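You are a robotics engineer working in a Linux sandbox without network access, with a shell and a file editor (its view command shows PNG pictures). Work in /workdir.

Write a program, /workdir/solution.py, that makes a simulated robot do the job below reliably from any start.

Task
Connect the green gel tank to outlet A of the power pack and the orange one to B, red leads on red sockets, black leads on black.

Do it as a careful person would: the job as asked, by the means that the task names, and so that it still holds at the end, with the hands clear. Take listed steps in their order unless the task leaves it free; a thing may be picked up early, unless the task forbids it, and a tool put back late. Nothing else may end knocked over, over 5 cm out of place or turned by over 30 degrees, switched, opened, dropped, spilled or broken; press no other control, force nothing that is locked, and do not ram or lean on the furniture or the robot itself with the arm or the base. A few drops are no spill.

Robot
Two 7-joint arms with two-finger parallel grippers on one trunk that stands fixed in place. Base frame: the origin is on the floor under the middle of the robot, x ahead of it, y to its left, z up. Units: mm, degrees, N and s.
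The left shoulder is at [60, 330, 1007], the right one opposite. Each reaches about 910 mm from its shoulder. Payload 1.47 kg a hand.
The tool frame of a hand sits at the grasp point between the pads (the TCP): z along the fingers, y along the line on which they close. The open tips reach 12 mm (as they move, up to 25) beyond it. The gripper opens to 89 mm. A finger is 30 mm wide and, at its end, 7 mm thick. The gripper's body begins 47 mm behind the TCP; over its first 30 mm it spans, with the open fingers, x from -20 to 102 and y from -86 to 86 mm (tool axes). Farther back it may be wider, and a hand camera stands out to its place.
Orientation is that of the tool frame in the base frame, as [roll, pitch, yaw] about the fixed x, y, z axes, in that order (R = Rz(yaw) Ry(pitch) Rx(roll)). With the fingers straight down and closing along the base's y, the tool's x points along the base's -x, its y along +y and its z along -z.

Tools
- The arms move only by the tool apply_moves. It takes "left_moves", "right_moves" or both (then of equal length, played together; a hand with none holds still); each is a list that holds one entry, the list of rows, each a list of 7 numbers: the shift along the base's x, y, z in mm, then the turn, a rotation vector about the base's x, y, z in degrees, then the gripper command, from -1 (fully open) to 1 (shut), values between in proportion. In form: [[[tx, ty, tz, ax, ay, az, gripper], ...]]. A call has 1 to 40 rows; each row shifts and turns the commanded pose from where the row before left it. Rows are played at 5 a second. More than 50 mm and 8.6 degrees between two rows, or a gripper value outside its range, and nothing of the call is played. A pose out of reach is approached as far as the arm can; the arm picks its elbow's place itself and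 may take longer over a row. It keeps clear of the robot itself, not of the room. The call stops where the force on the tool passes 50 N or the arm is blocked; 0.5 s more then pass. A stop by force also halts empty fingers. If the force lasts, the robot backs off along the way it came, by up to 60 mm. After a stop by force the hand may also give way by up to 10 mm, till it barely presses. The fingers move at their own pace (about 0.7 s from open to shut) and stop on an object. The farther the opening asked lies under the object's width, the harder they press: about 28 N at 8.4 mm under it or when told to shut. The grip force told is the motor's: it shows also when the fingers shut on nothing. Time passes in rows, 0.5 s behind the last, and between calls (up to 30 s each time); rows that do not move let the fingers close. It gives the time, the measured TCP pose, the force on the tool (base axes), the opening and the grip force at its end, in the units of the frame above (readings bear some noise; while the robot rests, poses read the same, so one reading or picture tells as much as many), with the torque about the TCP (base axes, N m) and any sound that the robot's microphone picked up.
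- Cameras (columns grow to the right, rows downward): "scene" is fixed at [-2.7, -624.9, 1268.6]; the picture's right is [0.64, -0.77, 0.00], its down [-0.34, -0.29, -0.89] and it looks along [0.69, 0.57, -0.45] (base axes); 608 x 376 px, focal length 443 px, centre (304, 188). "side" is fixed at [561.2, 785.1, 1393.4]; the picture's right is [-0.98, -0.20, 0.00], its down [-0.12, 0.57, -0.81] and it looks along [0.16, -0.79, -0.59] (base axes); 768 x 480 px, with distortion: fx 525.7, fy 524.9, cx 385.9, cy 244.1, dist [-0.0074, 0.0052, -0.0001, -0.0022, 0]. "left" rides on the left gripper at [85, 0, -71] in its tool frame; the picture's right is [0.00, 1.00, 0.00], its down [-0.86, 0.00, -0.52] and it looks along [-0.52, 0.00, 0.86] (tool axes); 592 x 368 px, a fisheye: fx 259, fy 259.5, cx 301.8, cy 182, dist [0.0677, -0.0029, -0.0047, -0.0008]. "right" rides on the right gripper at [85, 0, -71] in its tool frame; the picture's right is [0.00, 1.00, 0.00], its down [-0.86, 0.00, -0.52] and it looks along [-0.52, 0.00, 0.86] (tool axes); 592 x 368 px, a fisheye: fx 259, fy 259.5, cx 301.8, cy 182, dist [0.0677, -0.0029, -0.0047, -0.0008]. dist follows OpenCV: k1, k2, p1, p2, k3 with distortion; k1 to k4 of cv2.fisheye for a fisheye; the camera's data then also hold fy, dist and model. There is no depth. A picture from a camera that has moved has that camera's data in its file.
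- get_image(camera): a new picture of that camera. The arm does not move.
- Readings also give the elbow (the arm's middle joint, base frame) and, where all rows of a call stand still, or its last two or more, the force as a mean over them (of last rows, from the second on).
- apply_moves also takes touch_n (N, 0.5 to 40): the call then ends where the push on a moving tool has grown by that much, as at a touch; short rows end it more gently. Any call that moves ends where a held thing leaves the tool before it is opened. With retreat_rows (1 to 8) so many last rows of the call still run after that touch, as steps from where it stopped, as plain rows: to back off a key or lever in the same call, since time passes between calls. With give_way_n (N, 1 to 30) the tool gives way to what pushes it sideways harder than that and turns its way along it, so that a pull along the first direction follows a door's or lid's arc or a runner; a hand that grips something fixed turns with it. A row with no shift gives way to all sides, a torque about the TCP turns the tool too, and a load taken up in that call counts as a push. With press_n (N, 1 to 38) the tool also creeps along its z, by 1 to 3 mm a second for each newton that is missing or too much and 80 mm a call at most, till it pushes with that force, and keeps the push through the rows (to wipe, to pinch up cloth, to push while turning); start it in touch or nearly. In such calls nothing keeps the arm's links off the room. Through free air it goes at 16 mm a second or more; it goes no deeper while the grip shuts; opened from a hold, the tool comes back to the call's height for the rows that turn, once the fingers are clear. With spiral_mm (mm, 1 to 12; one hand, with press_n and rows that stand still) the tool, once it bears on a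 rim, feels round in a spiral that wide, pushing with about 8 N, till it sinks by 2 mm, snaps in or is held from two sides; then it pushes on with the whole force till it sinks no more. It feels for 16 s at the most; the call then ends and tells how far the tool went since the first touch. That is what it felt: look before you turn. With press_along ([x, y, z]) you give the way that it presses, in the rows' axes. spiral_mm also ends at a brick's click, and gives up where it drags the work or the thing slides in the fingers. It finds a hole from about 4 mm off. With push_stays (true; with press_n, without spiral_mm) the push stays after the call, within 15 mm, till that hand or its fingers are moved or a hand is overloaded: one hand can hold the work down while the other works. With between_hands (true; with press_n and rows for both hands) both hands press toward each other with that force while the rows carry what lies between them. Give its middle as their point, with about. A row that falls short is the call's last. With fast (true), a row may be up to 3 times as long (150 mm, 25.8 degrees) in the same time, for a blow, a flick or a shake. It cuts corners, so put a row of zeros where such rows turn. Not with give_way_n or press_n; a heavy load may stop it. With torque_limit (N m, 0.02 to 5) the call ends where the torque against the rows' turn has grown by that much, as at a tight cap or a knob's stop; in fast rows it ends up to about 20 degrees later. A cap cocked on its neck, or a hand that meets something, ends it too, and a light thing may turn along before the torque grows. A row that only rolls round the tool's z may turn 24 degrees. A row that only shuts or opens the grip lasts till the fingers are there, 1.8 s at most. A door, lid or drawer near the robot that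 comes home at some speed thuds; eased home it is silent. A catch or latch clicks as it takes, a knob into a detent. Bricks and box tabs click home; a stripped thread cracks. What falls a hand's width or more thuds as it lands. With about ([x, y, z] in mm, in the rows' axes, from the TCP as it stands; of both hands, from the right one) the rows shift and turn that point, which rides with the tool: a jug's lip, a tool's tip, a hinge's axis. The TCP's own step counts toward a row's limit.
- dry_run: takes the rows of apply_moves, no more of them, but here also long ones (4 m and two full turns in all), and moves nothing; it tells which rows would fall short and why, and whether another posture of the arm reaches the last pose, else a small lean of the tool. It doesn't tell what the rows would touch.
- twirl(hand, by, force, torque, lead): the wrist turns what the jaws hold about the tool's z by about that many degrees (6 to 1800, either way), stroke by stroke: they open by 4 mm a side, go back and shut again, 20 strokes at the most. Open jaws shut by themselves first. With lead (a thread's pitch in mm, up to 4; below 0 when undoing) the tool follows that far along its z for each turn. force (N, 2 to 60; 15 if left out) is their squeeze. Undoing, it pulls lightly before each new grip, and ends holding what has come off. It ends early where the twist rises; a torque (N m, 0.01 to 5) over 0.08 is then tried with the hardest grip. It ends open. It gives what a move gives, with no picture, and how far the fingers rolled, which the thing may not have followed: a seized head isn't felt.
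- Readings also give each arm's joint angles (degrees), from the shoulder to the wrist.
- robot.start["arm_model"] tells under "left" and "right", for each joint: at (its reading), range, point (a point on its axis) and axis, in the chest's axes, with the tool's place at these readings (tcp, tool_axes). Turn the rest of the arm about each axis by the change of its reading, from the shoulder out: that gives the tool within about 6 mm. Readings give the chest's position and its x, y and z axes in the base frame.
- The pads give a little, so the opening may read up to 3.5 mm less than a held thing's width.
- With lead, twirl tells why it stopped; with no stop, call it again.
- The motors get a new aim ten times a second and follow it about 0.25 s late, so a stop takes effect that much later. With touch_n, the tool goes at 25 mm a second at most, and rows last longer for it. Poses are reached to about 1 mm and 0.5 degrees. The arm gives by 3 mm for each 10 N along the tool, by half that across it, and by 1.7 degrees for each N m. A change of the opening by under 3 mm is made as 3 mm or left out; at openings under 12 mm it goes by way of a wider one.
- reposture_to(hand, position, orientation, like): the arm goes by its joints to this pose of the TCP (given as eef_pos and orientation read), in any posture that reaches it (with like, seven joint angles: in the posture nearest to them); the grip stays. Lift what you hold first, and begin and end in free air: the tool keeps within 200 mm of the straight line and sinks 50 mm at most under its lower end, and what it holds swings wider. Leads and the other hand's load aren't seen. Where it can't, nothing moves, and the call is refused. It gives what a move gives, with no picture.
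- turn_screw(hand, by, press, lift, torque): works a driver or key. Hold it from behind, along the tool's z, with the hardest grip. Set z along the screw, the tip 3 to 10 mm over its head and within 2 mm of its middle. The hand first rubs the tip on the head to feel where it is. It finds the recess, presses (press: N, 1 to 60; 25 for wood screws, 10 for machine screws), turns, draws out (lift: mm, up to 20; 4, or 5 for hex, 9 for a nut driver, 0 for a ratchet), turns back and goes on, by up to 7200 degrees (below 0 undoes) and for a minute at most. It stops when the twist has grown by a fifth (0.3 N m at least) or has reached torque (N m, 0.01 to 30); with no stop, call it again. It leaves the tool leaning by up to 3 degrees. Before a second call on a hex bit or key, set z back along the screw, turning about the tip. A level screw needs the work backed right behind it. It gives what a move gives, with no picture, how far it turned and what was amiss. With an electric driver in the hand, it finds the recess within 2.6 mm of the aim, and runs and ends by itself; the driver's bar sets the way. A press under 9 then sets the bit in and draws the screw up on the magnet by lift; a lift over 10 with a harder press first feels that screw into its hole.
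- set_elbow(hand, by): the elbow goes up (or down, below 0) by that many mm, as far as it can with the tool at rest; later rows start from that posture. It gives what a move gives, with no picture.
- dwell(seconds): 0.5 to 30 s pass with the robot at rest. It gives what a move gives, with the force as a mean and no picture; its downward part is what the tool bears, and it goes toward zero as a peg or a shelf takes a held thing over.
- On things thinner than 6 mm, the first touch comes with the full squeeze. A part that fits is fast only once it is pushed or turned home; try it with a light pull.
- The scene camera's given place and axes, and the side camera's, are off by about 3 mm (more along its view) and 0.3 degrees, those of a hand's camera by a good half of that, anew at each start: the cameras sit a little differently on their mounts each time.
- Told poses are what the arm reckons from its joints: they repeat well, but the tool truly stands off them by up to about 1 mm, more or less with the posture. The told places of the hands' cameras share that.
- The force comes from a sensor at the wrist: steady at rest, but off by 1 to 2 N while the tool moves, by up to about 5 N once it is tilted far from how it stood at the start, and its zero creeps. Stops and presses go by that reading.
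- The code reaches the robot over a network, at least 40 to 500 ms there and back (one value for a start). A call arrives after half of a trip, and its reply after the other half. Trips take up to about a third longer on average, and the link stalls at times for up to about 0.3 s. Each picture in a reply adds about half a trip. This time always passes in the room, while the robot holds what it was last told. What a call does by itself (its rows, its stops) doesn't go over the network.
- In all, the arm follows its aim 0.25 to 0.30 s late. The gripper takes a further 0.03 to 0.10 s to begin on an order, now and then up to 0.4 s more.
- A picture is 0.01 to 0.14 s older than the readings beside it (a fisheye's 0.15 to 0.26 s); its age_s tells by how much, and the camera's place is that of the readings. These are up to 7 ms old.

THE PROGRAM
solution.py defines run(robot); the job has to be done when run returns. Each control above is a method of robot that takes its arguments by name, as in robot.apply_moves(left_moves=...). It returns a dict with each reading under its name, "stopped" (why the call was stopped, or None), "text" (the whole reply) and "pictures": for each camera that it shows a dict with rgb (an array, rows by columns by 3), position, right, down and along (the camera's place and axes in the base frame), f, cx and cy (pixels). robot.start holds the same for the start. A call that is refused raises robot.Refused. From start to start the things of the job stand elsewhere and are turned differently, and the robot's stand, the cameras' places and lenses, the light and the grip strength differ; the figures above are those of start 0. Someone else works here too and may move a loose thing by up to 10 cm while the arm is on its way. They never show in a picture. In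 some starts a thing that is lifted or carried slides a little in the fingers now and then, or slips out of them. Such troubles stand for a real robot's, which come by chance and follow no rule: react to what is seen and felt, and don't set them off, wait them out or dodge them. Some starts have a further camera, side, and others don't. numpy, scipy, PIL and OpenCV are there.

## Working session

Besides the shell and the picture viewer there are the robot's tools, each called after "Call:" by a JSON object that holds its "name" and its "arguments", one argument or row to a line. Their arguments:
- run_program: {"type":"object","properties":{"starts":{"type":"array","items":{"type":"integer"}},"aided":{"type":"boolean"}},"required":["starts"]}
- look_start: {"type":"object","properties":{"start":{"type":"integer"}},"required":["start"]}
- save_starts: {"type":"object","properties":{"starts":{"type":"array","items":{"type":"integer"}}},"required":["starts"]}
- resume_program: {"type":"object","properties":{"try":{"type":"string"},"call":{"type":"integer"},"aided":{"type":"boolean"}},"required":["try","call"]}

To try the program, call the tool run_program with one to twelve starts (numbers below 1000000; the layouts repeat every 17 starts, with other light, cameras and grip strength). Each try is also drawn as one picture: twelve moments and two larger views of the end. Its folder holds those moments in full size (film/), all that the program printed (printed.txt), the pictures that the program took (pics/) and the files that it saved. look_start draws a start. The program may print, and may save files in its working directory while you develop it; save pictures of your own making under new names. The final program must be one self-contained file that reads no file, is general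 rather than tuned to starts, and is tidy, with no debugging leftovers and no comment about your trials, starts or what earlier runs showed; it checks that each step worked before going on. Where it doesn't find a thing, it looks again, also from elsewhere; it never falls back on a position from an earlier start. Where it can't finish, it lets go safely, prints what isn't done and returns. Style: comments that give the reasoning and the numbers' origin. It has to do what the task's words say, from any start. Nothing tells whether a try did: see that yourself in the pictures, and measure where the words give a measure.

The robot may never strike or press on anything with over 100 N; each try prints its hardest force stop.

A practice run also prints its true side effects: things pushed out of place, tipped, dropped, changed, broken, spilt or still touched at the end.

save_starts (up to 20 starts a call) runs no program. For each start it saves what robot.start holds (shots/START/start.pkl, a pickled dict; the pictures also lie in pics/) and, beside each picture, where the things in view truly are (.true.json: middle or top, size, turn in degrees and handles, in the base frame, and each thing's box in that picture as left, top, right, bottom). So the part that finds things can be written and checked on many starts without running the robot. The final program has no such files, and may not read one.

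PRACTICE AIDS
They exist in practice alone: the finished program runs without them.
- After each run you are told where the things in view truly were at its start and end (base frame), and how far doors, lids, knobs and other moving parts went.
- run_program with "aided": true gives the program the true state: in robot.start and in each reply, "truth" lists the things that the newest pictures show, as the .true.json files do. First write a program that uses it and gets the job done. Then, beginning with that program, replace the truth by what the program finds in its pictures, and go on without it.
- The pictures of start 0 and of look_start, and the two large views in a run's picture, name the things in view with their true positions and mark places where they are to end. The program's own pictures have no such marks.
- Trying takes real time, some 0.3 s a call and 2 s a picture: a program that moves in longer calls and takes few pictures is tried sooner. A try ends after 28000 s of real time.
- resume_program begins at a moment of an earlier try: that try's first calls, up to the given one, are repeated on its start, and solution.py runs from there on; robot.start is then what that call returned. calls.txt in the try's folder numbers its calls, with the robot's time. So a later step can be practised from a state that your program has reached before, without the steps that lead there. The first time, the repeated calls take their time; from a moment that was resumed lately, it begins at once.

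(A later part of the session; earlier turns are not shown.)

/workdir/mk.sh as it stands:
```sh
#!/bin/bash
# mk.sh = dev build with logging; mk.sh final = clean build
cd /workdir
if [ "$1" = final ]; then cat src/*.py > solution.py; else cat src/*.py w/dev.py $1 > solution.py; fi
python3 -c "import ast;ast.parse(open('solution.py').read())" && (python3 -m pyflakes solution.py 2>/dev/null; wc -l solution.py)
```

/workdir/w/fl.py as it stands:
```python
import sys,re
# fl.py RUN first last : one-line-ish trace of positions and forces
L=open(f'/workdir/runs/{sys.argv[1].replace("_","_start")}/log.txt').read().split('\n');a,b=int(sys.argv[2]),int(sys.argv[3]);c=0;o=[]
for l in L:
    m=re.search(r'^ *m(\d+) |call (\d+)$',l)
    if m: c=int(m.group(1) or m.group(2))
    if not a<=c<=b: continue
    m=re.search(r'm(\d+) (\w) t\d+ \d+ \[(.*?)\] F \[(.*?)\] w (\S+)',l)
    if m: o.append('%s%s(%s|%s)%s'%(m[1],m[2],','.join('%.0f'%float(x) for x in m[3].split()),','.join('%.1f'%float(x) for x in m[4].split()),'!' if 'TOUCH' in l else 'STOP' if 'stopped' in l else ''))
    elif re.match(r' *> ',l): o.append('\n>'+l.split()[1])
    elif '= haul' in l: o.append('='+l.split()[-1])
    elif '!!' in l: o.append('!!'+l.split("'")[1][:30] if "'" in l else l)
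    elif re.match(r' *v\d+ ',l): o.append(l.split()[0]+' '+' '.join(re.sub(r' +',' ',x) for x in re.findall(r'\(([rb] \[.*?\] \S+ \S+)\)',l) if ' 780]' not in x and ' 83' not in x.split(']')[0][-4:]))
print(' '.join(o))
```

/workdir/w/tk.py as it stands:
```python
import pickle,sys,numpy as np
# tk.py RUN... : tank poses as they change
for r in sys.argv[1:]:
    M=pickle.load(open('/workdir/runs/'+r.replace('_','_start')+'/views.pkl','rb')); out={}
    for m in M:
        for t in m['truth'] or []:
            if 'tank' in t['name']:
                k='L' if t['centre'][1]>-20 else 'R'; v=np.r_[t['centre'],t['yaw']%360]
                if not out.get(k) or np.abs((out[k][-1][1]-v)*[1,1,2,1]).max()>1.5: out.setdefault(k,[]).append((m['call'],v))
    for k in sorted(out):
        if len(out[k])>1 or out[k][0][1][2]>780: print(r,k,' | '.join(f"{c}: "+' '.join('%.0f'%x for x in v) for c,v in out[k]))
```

Call:
{"name": "run_program", "arguments": {
  "starts": [51015,51007,34015],
  "aided": true
}}

```text
start 51015: the program ran to its end; ended at 840 s after 352 calls; force stops 0; side effects: none; picture: runs/019_start51015/film.png
truly, at the start (base frame, mm): red lead middle [795.0, 270.0, 742.0]; red banana plug middle [640.0, 264.0, 746.0], turned -96.0 degrees; red banana plug middle [645.0, 309.0, 746.0], turned -96.0 degrees; black lead middle [732.0, 367.0, 742.0]; black banana plug middle [577.0, 378.0, 746.0], turned -103.0 degrees; black banana plug middle [587.0, 422.0, 746.0], turned -103.0 degrees; black lead middle [705.0, -266.0, 742.0]; black banana plug middle [556.0, -308.0, 746.0], turned -66.0 degrees; black banana plug middle [574.0, -349.0, 746.0], turned -66.0 degrees; red lead middle [801.0, -358.0, 742.0]; red banana plug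 middle [652.0, -397.0, 746.0], turned -67.0 degrees; red banana plug middle [669.0, -439.0, 746.0], turned -67.0 degrees; electrophoresis tank middle [650.0, 148.0, 780.0], turned -179.0 degrees
truly, at the end (base frame, mm): red lead middle [795.0, 270.0, 742.0]; red banana plug middle [640.0, 264.0, 746.0], turned -96.0 degrees; red banana plug middle [645.0, 309.0, 746.0], turned -96.0 degrees; black lead middle [732.0, 367.0, 742.0]; black banana plug middle [577.0, 378.0, 746.0], turned -103.0 degrees; black banana plug middle [587.0, 422.0, 746.0], turned -103.0 degrees; black lead middle [796.0, -359.0, 760.0]; black banana plug middle [764.0, -372.0, 767.0], turned -53.0 degrees; black banana plug middle [890.0, -371.0, 749.0], turned 164.0 degrees; red lead middle [817.0, -378.0, 742.0]; red banana plug middle [664.0, -393.0, 746.0], turned -81.0 degrees; red banana plug middle [674.0, -437.0, 746.0], turned -73.0 degrees; electrophoresis tank middle [650.0, 148.0, 780.0], turned -179.0 degrees; gel power pack middle [721.0, -23.0, 787.0], turned -88.0 degrees
truly, parts that move: tip box lid turns from 0 (shut) to 110 (open) degrees: -0 at the start, -0 to -0 on the way, -0 at the end
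black socket of the orange tank: the lead stays hooked under the tank
black socket of the orange tank: a pose is out of reach
While clearing the right hand: a pose is out of reach
While clearing the right hand: a pose is out of reach
black socket of the orange tank: a pose is out of reach
While clearing the right hand: a pose is out of reach
black socket of the orange tank: the lead stays caught
black socket of outlet B: a pose is out of reach
While clearing the right hand: a pose is out of reach
While clearing the right hand: a pose is out of reach
While clearing the right hand: a pose is out of reach
black socket of outlet B: a pose is out of reach
While clearing the right hand: a pose is out of reach
While clearing the right hand: a pose is out of reach
While clearing the right hand: a pose is out of reach
black socket of outlet B: the plug sits badly in the fingers
While clearing the right hand: a pose is out of reach
black socket of outlet B: two views of the plug do not agree
[]

start 51007: the program ran to its end; ended at 327 s after 138 calls; force stops 0; side effects: none; picture: runs/019_start51007/film.png
truly, at the start (base frame, mm): red lead middle [716.0, 362.0, 742.0]; red banana plug middle [561.0, 368.0, 746.0], turned -100.0 degrees; red banana plug middle [569.0, 412.0, 746.0], turned -100.0 degrees; black lead middle [752.0, 507.0, 742.0]; black banana plug middle [600.0, 475.0, 746.0], turned -86.0 degrees; black banana plug middle [597.0, 520.0, 746.0], turned -86.0 degrees; black lead middle [714.0, -197.0, 742.0]; black banana plug middle [560.0, -198.0, 746.0], turned -81.0 degrees; black banana plug middle [566.0, -242.0, 746.0], turned -81.0 degrees; red lead middle [794.0, -348.0, 742.0]; red banana plug middle [641.0, -324.0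, 746.0], turned -90.0 degrees; red banana plug middle [641.0, -369.0, 746.0], turned -90.0 degrees
truly, at the end (base frame, mm): red lead middle [716.0, 362.0, 742.0]; red banana plug middle [561.0, 368.0, 746.0], turned -100.0 degrees; red banana plug middle [569.0, 412.0, 746.0], turned -100.0 degrees; black lead middle [752.0, 507.0, 742.0]; black banana plug middle [600.0, 475.0, 746.0], turned -86.0 degrees; black banana plug middle [597.0, 520.0, 746.0], turned -86.0 degrees; black lead middle [637.0, -85.0, 814.0]; black banana plug middle [736.0, -104.0, 834.0], turned -59.0 degrees; black banana plug middle [639.0, 47.0, 780.0], turned -91.0 degrees; red lead middle [794.0, -348.0, 742.0]; red banana plug middle [641.0, -324.0, 746.0], turned -90.0 degrees; red banana plug middle [641.0, -369.0, 746.0], turned -90.0 degrees; electrophoresis tank middle [646.0, 256.0, 780.0], turned 179.0 degrees; electrophoresis tank middle [662.0, -108.0, 780.0], turned -177.0 degrees; gel power pack middle [728.0, 71.0, 787.0], turned -91.0 degrees
truly, parts that move: tip box lid turns from 0 (shut) to 110 (open) degrees: -0 at the start, -0 to -0 on the way, -0 at the end
[('orange', 'black', False), ('orange', 'black', True)]

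start 34015: the program ran to its end; ended at 782 s after 386 calls; force stops 0; side effects: none; picture: runs/019_start34015/film.png
truly, at the start (base frame, mm): red lead middle [795.0, 270.0, 742.0]; red banana plug middle [641.0, 264.0, 746.0], turned -96.0 degrees; red banana plug middle [645.0, 309.0, 746.0], turned -96.0 degrees; black lead middle [732.0, 366.0, 742.0]; black banana plug middle [578.0, 377.0, 746.0], turned -103.0 degrees; black banana plug middle [587.0, 421.0, 746.0], turned -103.0 degrees; black lead middle [705.0, -267.0, 742.0]; black banana plug middle [556.0, -309.0, 746.0], turned -66.0 degrees; black banana plug middle [574.0, -350.0, 746.0], turned -66.0 degrees; red lead middle [801.0, -358.0, 742.0]; red banana plug middle [651.0, -397.0, 746.0], turned -67.0 degrees; red banana plug middle [669.0, -439.0, 746.0], turned -67.0 degrees; electrophoresis tank middle [650.0, 147.0, 780.0], turned -179.0 degrees; gel power pack middle [720.0, -26.0, 787.0], turned -89.0 degrees
truly, at the end (base frame, mm): red lead middle [795.0, 270.0, 742.0]; red banana plug middle [641.0, 264.0, 746.0], turned -96.0 degrees; red banana plug middle [645.0, 309.0, 746.0], turned -96.0 degrees; black lead middle [732.0, 366.0, 742.0]; black banana plug middle [578.0, 377.0, 746.0], turned -103.0 degrees; black banana plug middle [587.0, 421.0, 746.0], turned -103.0 degrees; black lead middle [642.0, -214.0, 791.0]; black banana plug middle [674.0, -334.0, 746.0], turned 156.0 degrees; black banana plug middle [632.0, -53.0, 780.0], turned 93.0 degrees; red lead middle [810.0, -367.0, 742.0]; red banana plug middle [657.0, -376.0, 746.0], turned -88.0 degrees; red banana plug middle [669.0, -439.0, 746.0], turned -68.0 degrees; electrophoresis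 tank middle [703.0, -248.0, 780.0], turned 158.0 degrees; electrophoresis tank middle [650.0, 147.0, 780.0], turned -179.0 degrees; gel power pack middle [720.0, -26.0, 787.0], turned -89.0 degrees
truly, parts that move: tip box lid turns from 0 (shut) to 110 (open) degrees: -0 at the start, -0 to -0 on the way, -0 at the end; tip box lid turns from 0 (shut) to 110 (open) degrees: -0 at the start, -0 to -0 on the way, -0 at the end; tip box lid turns from 0 (shut) to 110 (open) degrees: -0 at the start, -0 to -0 on the way, -0 at the end
black socket of the orange tank: a pose is out of reach
black socket of the orange tank: a pose is out of reach
black socket of the orange tank: a pose is out of reach
black socket of the orange tank: the lead stays caught
black socket of outlet B: the plug sits badly in the fingers
[('orange', 'black', True)]
```

```bash
cd /workdir && python3 w/tk.py 019_51015 019_34015; grep -h "^ *e[0-9]" runs/019_start51007/log.txt | sed 's/  */ /g'; for r in 51015 34015; do echo == $r; python3 w/fl.py 019_$r 50 135 | sed 's/r \[ 6[0-9][0-9] -[34][0-9][0-9] 746\] -[67][0-9] 90//g' | cut -c1-620 | grep -v "^>enter\|^>push_home\|^>straddle\|^>close_look\|^>grasp\|^>pick_up" | head -22; done
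```

```text
019_51015 R 5: 686 -206 781 184 | 59: 689 -199 781 187 | 70: 729 -204 782 187 | 141: 838 -216 782 186 | 206: 840 -220 782 188 | 235: 873 -217 781 194 | 267: 913 -247 782 222
019_34015 R 5: 686 -206 781 184 | 64: 689 -199 781 187 | 75: 731 -205 782 187 | 183: 731 -203 782 188 | 229: 730 -207 782 185 | 286: 703 -248 780 158
 e136 [ 284. -205. 1157.9] [ 284. -205. 1157.9] [626.7 48.1 941. ] [ 26 50 17 49 -13 82 -140] None
== 51015
50r(584,-298,806|1.4,0.2,-0.5)! 51r(585,-298,806|1.3,0.3,-0.3) 52r(596,-295,804|0.1,-0.1,0.0) 53r(596,-295,804|0.2,0.0,-0.1) =False 
>let_go 54r(596,-295,805|0.2,-0.1,-0.1) 55r(597,-296,778|0.4,-2.3,1.0)! 56r(597,-298,779|1.1,-4.5,2.1) 57r(596,-295,828|0.0,-0.1,0.0) 
>shift_tank 58r(545,-344,1030|0.2,-0.2,-0.1) v13 b [ 589 -300 752] -69 68 b [ 578 -347 746] -65 90   60r(754,-189,856|0.0,-0.2,-0.3) 61r(756,-189,830|-0.1,-0.3,1.6)! 62r(755,-188,831|0.2,-0.1,-0.2) 63r(755,-189,832|-0.2,-0.9,-0.1) 64r(755,-189,843|-1.8,-0.5,-9.1) 65r(791,-194,849|-2.4,0.0,-8.3) 66r(795,-195,836|4.4,0.3,-4.4) 67r(795,-194,837|0.1,-0.3,-0.1) 68r(759,-198,894|-0.1,-0.4,-0.5) 69r(545,-344,1031|-0.1,-0.3,0.1) v14 b [ 607 -285 751] -81 70 b [ 605 -338 746] -74 90   
>draw_out 82r(739,-288,801|-0.2,-0.2,-0.4) 83r(751,-285,806|-0.2,-0.3,-0.1) 84r(763,-282,810|-0.1,-0.3,-0.2) 85r(774,-281,815|0.0,-0.1,-0.3) 86r(787,-278,820|-0.3,-0.5,-0.5) 87r(799,-276,826|-0.2,-0.4,-0.1) 88r(811,-274,832|-0.1,-0.4,-0.3) 89r(823,-272,838|-0.2,-0.2,-0.3) 90r(836,-270,844|-0.1,-0.3,-0.2) 91r(848,-267,851|-0.2,-0.3,-0.2) 92r(847,-271,864|-0.1,-0.3,-0.3) 93r(845,-274,877|0.1,-0.1,-0.5) 94r(844,-276,890|-0.2,-0.2,-0.5) 95r(841,-276,904|0.0,-0.3,-0.4) 96r(838,-277,917|-0.2,0.1,-0.8) 97r(836,-276,929|-0.4,-0.2,-1.2) 98r(832,-278,942|-0.9,0.1,-2.6) 99r(829,-277,955|-1.1,0.7,-4.3) 100r(799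,-280,813|-0.1
>let_go 106r(604,-291,805|0.0,0.1,-0.3) 107r(604,-292,767|-0.3,-0.6,1.6)! 108r(604,-292,766|0.2,0.1,0.0) 109r(604,-291,817|-0.1,0.0,0.0) !!the lead stays hooked under th 
>recover 
>lay_out 
>let_go 110r(603,-292,866|0.3,-0.1,0.0) 111r(544,-343,1031|0.2,-0.1,-0.5) 
>spot_plug v18 b [ 606 -292 748] -79 78 b [ 620 -335 746] -76 90   
>lift_off 
>draw_out 124r(740,-292,800|-2.8,-4.4,-2.1) 125r(752,-285,805|-2.9,-5.4,-1.6) 126r(798,-279,808|-3.5,-6.1,-4.0) 127r(798,-280,808|-0.7,-1.8,0.0)! 128r(797,-279,808|-0.9,-2.5,0.4) 129r(800,-276,812|-3.8,-6.1,-3.3) 130r(800,-276,812|-3.5,-6.0,-3.3) =False 
>let_go 131r(799,-273,817|-0.8,-2.6,0.0) 132r(798,-272,816|-1.7,-1.3,0.2) !!a pose is out of reach 
>recover 
>lay_out 133r(798,-273,816|0.5,0.2,0.1) !!a pose is out of reach 
>let_go 134r(796,-272,816|0.1,0.4,-0.1) 135r(796,-272,816|0.1,0.3,-0.3) !!a pose is out of reach
== 34015
50r(692,-295,800|-0.3,0.1,-0.2) 51r(587,-301,805|0.1,0.6,-0.3)! 52r(587,-301,805|0.3,0.6,-0.4) 53r(594,-292,802|0.0,0.0,-0.2) 54r(594,-292,802|-0.2,0.3,-0.2) 55r(579,-299,805|0.8,0.6,-0.7)! 56r(579,-299,805|0.7,0.7,-0.8) 57r(588,-295,798|-0.2,0.2,-0.2) 58r(588,-295,799|-0.6,0.3,-0.1) =False 
>let_go 59r(588,-295,799|-0.6,0.6,-0.4) 60r(587,-295,770|-0.8,0.1,0.4)! 61r(588,-298,771|0.0,-4.3,0.8) 62r(588,-295,821|-0.4,0.1,-0.2) 
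>shift_tank 63r(542,-346,1030|-0.4,0.2,-0.1) v13 b [ 581 -300 751] -64 71 b [ 578 -348 746] -65 90   65r(754,-192,854|-0.6,0.3,0.3) 66r(755,-192,829|-0.8,0.1,0.9)! 67r(754,-192,831|-0.5,0.5,0.4) 68r(754,-192,831|-0.8,-0.2,0.1) 69r(754,-192,842|-2.2,-0.1,-11.0) 70r(790,-197,849|-1.9,0.8,-8.6) 71r(794,-198,837|5.3,1.5,-2.8) 72r(794,-198,838|-0.7,0.2,0.3) 73r(758,-202,892|-0.7,0.4,0.1) 74r(542,-347,1030|-0.2,0.2,0.0) v14 b [ 581 -301 750] -65 72 b [ 578 -348 746] -65 90   
>draw_out 87r(739,-288,800|-0.6,0.3,0.1) 88r(752,-285,805|-0.5,0.4,0.2) 89r(763,-284,810|-0.5,0.2,-0.1) 90r(776,-282,815|-0.6,0.6,0.0) 91r(787,-279,820|-0.3,0.5,0.2) 92r(799,-278,825|-0.4,0.4,0.0) 93r(812,-275,831|-0.3,0.4,-0.2) 94r(823,-274,837|-0.6,0.6,-0.4) 95r(836,-272,843|-0.6,0.3,0.1) 96r(849,-270,850|-0.8,0.6,0.1) 97r(847,-272,864|-0.8,0.3,-0.1) 98r(846,-275,876|-0.4,0.1,-0.3) 99r(845,-278,890|-0.7,0.1,-0.5) 100r(842,-280,903|-0.5,0.3,-0.7) 101r(838,-278,915|-0.8,0.2,-0.7) 102r(836,-280,929|-0.8,0.3,-0.7) 103r(833,-279,942|-0.8,0.6,-1.2) 104r(830,-280,955|-1.1,0.5,-2.2) 
>carry_to_tank 
>come_over 105r(795,-318,921|-0.8,0.5,-0.1) =True v18 b [ 797 -318 903] -78 70 b [ 586 -351 746] -85 90   107r(794,-320,920|-0.9,0.5,-0.3) =True 109r(794,-320,920|-0.4,0.3,-0.8) =True 111r(794,-319,920|-0.9,0.6,-1.6) =True 113r(794,-238,922|-1.2,-0.1,-1.6)! 114r(794,-239,922|-1.0,-0.1,-1.3) 115r(786,-247,920|-1.0,-0.1,-0.9) 116r(786,-246,920|-0.8,-0.3,-0.9) 117r(790,-226,921|-0.5,-0.4,-1.7)! 118r(790,-227,922|-0.3,-0.8,-1.9) 119r(794,-229,911|-1.0,-0.1,-0.3) 120r(794,-229,911|-0.7,0.0,-0.1) =False 121r(795,-229,911|-0.4,-0.2,-0.2) 
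>hoist 122r(889,-260,934|-1.1,0.5,-1.7)! 123r(890,-262,935|-1.2,0.2,-1.6) 124r(883,-260,925|-0.8,0.3,-0.3) 125r(883,-260,925|-0.6,0.3,-0.4) =False 126r(867,-261,924|-0.3,-0.2,-0.1) !!a pose is out of reach 
>recover 
>lay_out 127r(862,-261,924|-0.7,0.2,0.3) 128r(691,-359,930|-0.2,0.6,-1.2)! 129r(692,-360,931|0.0,1.3,-1.5) 130r(696,-356,921|-0.2,0.5,-0.2) 131r(696,-355,920|-0.3,0.1,-0.3) =False 
>let_go 132r(696,-356,921|-0.4,0.4,-0.3) 133r(696,-356,765|-0.5,-0.3,0.2)! 134r(696,-356,765|-0.4,0.4,0.4) 135r(696,-355,815|-0.8,0.1,0.2)
```

```bash
cd /workdir && ./mk.sh && wc -l src/*.py solution.py
```

```text
1529 solution.py
    71 src/10_head.py
   292 src/20_see.py
   246 src/30_hand.py
   122 src/40_bench.py
   696 src/50_worker.py
  1529 solution.py
  2956 total
```

```bash
cd /workdir && cat src/10_head.py src/30_hand.py
```

```text
"""Wire two gel tanks to a power pack with four banana leads.

Each hand works the tank on its own side of the pack.  It takes a plug from the table across the
barrel, with its camera on the cable's side, so that pin and socket show between the fingers in one
picture and the camera's errors cancel.  A lead goes to the tank first and then to the pack, which
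the other hand holds down.  Units: mm, degrees, N; base frame unless said otherwise.
"""
from collections import namedtuple
from contextlib import suppress

import cv2
import numpy as np
from scipy.ndimage import grey_closing, map_coordinates
from scipy.optimize import minimize
from scipy.spatial.transform import Rotation

X, Y, UP = np.eye(3)

# The equipment's sizes, measured in the hand cameras' pictures.  Heights count from the table.
TANK_HALF = (108, 55)
LID_TOP = 62
POST_TOP = 81
POST_ALONG = {'red': 76, 'black': -76}          # from the lid's middle, toward its red end
PACK_HALF = (75, 95)
PACK_TOP = 94
SOCKET_HEIGHT = 42
# Sockets to the left of the middle of the pack's face: outlet A (green tank), outlet B (orange).
SOCKET_LEFT = {('green', 'black'): 68, ('green', 'red'): 26,
               ('orange', 'black'): -26, ('orange', 'red'): -68}
PIN = 16                # a plug is a 16 mm pin, a 32 mm barrel and a 10 mm sleeve
PLUG_RADIUS = 6
TIP_TO_MIDDLE = 29

# The gripper.  With the jaws nearly shut the fingertips stand 25 mm beyond the TCP.
FINGERTIP = 25
JAWS = 22               # 5 mm of play on each side of a barrel, and narrow enough between leads
SNUG = 15               # the narrowest opening that does not yet touch a barrel
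GRIP_BACK = 6.5         # this far behind a plug's middle the 30 mm pads end 4.5 mm short of the pin
# Outline of one finger and its links: (tool z, reach in y beyond the pad, half width in x).
FINGER = ((25, 7, 15), (8, 12, 15), (-22, 19, 15), (-37, 37, 15), (-50, 46, 31), (-77, 46, 31))

Pose = namedtuple('Pose', 'at heading')
# A plug's heading runs from pin to cable, and its tilt raises the cable's end.
Plug = namedtuple('Plug', 'at heading colour score crowd tilt', defaults=[0])


class Trouble(Exception):
    """A step did not work out; the caller looks again and tries anew."""


def toward(heading):
    return np.array([np.cos(np.radians(heading)), np.sin(np.radians(heading)), 0.0])


def heading_of(vector):
    return float(np.degrees(np.arctan2(vector[1], vector[0])))


def wrap(angle, near=0):
    """The angle, give or take whole turns, that lies within half a turn of `near`."""
    return (angle - near + 180) % 360 - 180 + near


def norm(vector):
    return float(np.linalg.norm(vector))


def unit(vector):
    return vector / norm(vector)



# ---------------------------------------------------------------------------------------- moving

def tool_axes(angles):
    """The tool's axes for (heading, pitch, roll).

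    At zero the fingers point down and tool x, the camera's side, lies along the heading.  Pitch
    raises tool x; roll turns about it and swings the fingers to the left."""
    heading, pitch, roll = angles
    return Rotation.from_euler('ZYX', [heading, -pitch, roll], degrees=True).as_matrix() * [1, -1, -1]


def turn_between(a, b):
    return Rotation.from_matrix(b @ a.T).as_rotvec(degrees=True)


class Link:
    """The robot and its latest reply, which holds the readings of both arms."""

    def __init__(self, robot):
        self.robot, self.reply = robot, robot.start

    def call(self, tool, **arguments):
        try:
            self.reply = getattr(self.robot, tool)(**arguments)
        except self.robot.Refused as refusal:
            raise Trouble(f'{tool} was refused ({refusal})') from None
        return self.reply


class Hand:
    """One arm.  Its heading counts whole turns, as the wrist cannot go round and round."""

    # N m per radian, fitted to how the tool gives under known loads.
    JOINT_STIFFNESS = np.array([1400, 1200, 750, 750, 1000, 550, 1e9])

    def __init__(self, link, name):
        self.link, self.name, self.side = link, name, 1 if name == 'left' else -1
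        self.model = link.reply['arm_model'][name]
        self.chest = np.array(link.reply['chest position'], float)
        self.shoulder = self.chest + self.model['point'][0]
        picture = link.reply['pictures'][name]
        self.mount = (self.axes.T @ (picture['position'] - self.tcp),
                      self.axes.T @ np.column_stack([picture[k] for k in ('right', 'down', 'along')]))
        self.camera_shift = np.zeros(3)
        self.opening = JAWS
        wound = self.bearing(self.tcp) + self.side * self.read('joint angles')[6]
        self.angles = np.array([wrap(heading_of(self.axes[:, 0]), wound), 0, 0])
        self.tip = None                 # of the held plug's pin, in the tool frame
        self.lean = 0                   # about tool y, while a pin that sits askew is pushed in
        self.snapped = False

    def read(self, what):
        return np.array(self.link.reply[f'{self.name}_{what}'], float)

    @property
    def tcp(self):
        return self.read('eef_pos')

    @property
    def axes(self):
        return Rotation.from_euler('xyz', self.read('orientation'), degrees=True).as_matrix()

    @property
    def wrench(self):
        return np.r_[self.read('wrist_force'), self.read('torque')]

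    def bearing(self, point):
        """Heading from the shoulder to a point; the last joint turns 175 deg either way of it."""
        return heading_of(point - self.shoulder)

    def reaches(self, at, angles):
        """By the arm's model the wrist is 247 mm behind the TCP and 76 aside; it gets 649 far."""
        fingers = tool_axes(angles)[:, 2]
        offset = at - 247 * fingers - self.shoulder
        return np.hypot(offset @ fingers, norm(np.cross(offset, fingers)) - 76) < 638

    def within_reach(self, at, angles):
        """The place, drawn in toward the shoulder at its height as far as the arm needs."""
        at = np.array(at, float)
        while not self.reaches(at, angles) and norm((at - self.shoulder)[:2]) > 400:
            at -= 5 * toward(self.bearing(at))
        return at

    def reaching(self, at):
        """The pose at a place, or as near as it gets, pitched no more than it takes to reach it.

        Pitch adds up to 140 mm of reach; nearer in it would lay the tool on the forearm's line."""
        pitch = next((pitch for pitch in range(0, 45, 5) if self.reaches(at, (0, pitch, 0))), 45)
        return self.within_reach(at, (0, pitch, 0)), (0, pitch, 0)

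    def look(self):
        picture = self.link.robot.get_image(camera=self.name)['pictures'][self.name]
        return View(picture, self.mount, self.camera_shift, float(self.read('gripper_width')))

    def play(self, steps, **options):
        """Plays (shift, turn) steps and tells whether something stopped them."""
        rows = [[*map(float, step), 1 - 2 * self.opening / 89] for step in steps]
        for first in range(0, len(rows), 40):
            reply = self.link.call('apply_moves', **{f'{self.name}_moves': [rows[first:first + 40]]},
                                   **options)
            self.snapped |= 'snap' in str(reply.get('heard'))
            if reply['stopped']:
                return True
        return False

    def grip(self, opening):
        self.opening = opening
        self.play([np.zeros(6)])

    def steady_force(self):
        """The force as a mean over a second at rest; a single reading is 0.4 N off."""
        self.play([np.zeros(6)] * 5)
        return self.read('mean force')

    def press(self, push, **options):
        """Stands for two seconds, in which the robot builds up this push."""
        self.play([np.zeros(6)] * 10, press_n=norm(push), press_along=list(push / norm(push)),
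                  **options)

    def travel(self, way, step, **options):
        """Follows (position, angles) waypoints, None for unchanged; tells whether it was stopped."""
        poses = [(self.tcp, self.angles)]
        for goal, goal_angles in way:
            at, angles = poses[-1]
            goal = at if goal is None else np.array(goal, float)
            goal_angles = angles if goal_angles is None else np.array(goal_angles, float)
            count = int(max(norm(goal - at) / step, np.abs(goal_angles - angles).sum() / 8)) + 1
            for pose in zip(np.linspace(at, goal, count + 1)[1:-1],
                            np.linspace(angles, goal_angles, count + 1)[1:-1]):
                # A turn on the way may carry the wrist out of reach.
                poses.append((self.within_reach(*pose) if norm(goal_angles - angles) else pose[0], pose[1]))
            poses.append((goal, goal_angles))
        steps, at, axes = [], self.tcp, self.axes
        for goal, angles in poses[1:]:
            change = np.r_[goal - at, turn_between(axes, tool_axes(angles))]
            parts = int(max(norm(change[:3]) / 49, norm(change[3:]) / 8.5)) + 1
            steps += [change / parts] * parts
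            at, axes = goal, tool_axes(angles)
        # A row at rest lets the arm catch up, since a picture is older than its reply.
        stopped = self.play(steps + [np.zeros(6)] * (not options), **options)
        astray = norm(turn_between(self.axes, axes)) > 6 or norm(self.tcp - at) > 15
        self.angles = angles if not stopped and not astray else \
            min(poses, key=lambda pose: norm(turn_between(self.axes, tool_axes(pose[1]))))[1]
        if astray and not stopped:
            raise Trouble('a pose is out of reach')
        return stopped

    def go(self, *way, step=40):
        """A move through free air."""
        if self.travel(way, step):
            raise Trouble(f'the {self.name} arm was stopped: {self.link.reply["stopped"]}')

    def haul(self, *way):
        """A move on which a lead may catch; tells whether it got through.

        3.5 N at a corner would swing a tank round, and the reading drifts by half of that.  So a
        real pull is told by its easing when the hand gives way."""
        holding = self.holds_plug()
        for goal in way:
            for _ in range(8):
                before = self.wrench[:3]
                if not self.travel([goal], 10, touch_n=2):
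                    break
                if holding and not self.holds_plug():
                    raise Trouble('the plug has slipped out')
                pull = self.steady_force()
                self.go((self.tcp + 12 * unit(pull - before), None))
                if norm(self.steady_force() - pull) > 0.8:
                    return False
            else:
                return False
        return True

    def feel(self, at, newtons=3, step=5):
        """A slow move that ends at a touch; tells whether there was one."""
        return self.travel([(at, None)], step, touch_n=newtons)

    def raise_elbow(self):
        """Tipping the tool up swings the elbow out and down, toward what stands beside the table."""
        if self.read('elbow')[2] < self.shoulder[2] + 180 and abs(self.read('joint angles')[2]) > 15:
            with suppress(Trouble):
                self.link.call('set_elbow', hand=self.name, by=150.0)

    def reposture(self, at, angles):
        """Goes by the joints toward the plain posture: elbow on top and forearm not rolled."""
        bearing = self.bearing(at)
        like = [-self.side * bearing, 5, 0, 110, 0, 70 - angles[1], self.side * (angles[0] - bearing)]
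        orientation = Rotation.from_matrix(tool_axes(angles)).as_euler('xyz', degrees=True)
        self.link.call('reposture_to', hand=self.name, position=[*map(float, at)],
                       orientation=[*map(float, orientation)], like=[*map(float, like)])
        if norm(turn_between(self.axes, tool_axes(angles))) > 6:
            raise Trouble('the arm did not get back into its plain posture')
        self.angles = np.array(angles, float)

    def unwind(self, at, angles):
        """Gets to a pose in the plain posture: left to itself, the elbow drifts.

        A wrist that has folded the wrong way can only be turned back with the tool on the
        forearm's line, which is at a pitch of about 60 deg."""
        try:
            self.reposture(at, angles)
        except Trouble:
            with suppress(Trouble):
                self.go((at, (0, 60, 0)))
            self.reposture(at, (0, 60, 0))
            self.go((at, angles))
            self.reposture(at, angles)

    def compliance(self):
        """How far the tool gives (mm, deg) under a wrench (N, N m) in the present posture."""
        turn, shift, points, directions = np.eye(3), self.chest, [], []
        for point, axis, zero, angle in zip(*(np.array(self.model[k]) for k in ('point', 'axis', 'at')),
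                                            self.read('joint angles')):
            points.append(turn @ point + shift)
            directions.append(turn @ axis)
            joint = Rotation.from_rotvec(axis * (angle - zero), degrees=True).as_matrix()
            turn, shift = turn @ joint, shift + turn @ (point - joint @ point)
        jacobian = np.hstack([np.cross(directions, self.tcp - points) / 1000, directions]).T
        give = jacobian / self.JOINT_STIFFNESS @ jacobian.T * np.repeat([1000, 57.3], 3)[:, None]
        # The tool's own give: 0.29 mm/N along the fingers, 0.19 across, 1.66 deg per N m.
        give[:3, :3] += 0.19 * np.eye(3) + 0.10 * np.outer(self.axes[:, 2], self.axes[:, 2])
        give[3:, 3:] += 1.66 * np.eye(3)
        return give

    def bear(self, push, point, rest, advance=np.zeros(3)):
        """Makes a point of the tool push with just this force, square and with no side load.

        The arm gives about 1 mm/N, and not along the load: a plain push would bind a pin in its
        socket.  So the command leads by the give to come.  `rest` is the wrench in free air."""
        lever = self.axes @ point
        square = tool_axes(self.angles) @ Rotation.from_rotvec(self.lean * Y, degrees=True).as_matrix()
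        wanted = -np.r_[push, np.cross(lever / 1000, push)]
        step = self.compliance() @ (self.wrench - rest - wanted)
        step += np.r_[advance + lever - square @ point, turn_between(self.axes, square)]
        count = max(3, int(norm(step[:3]) / 4))
        return self.play([step / count] * count)

    def unload(self, point, rest):
        for _ in range(2):
            self.bear(np.zeros(3), point, rest)

    def holds_plug(self):
        # The barrel is 12 mm thick; the pads give up to 3.5, and a cable beside it adds up to 3.
        return self.opening == 0 and 8.5 < self.read('gripper_width') < 15.5
```

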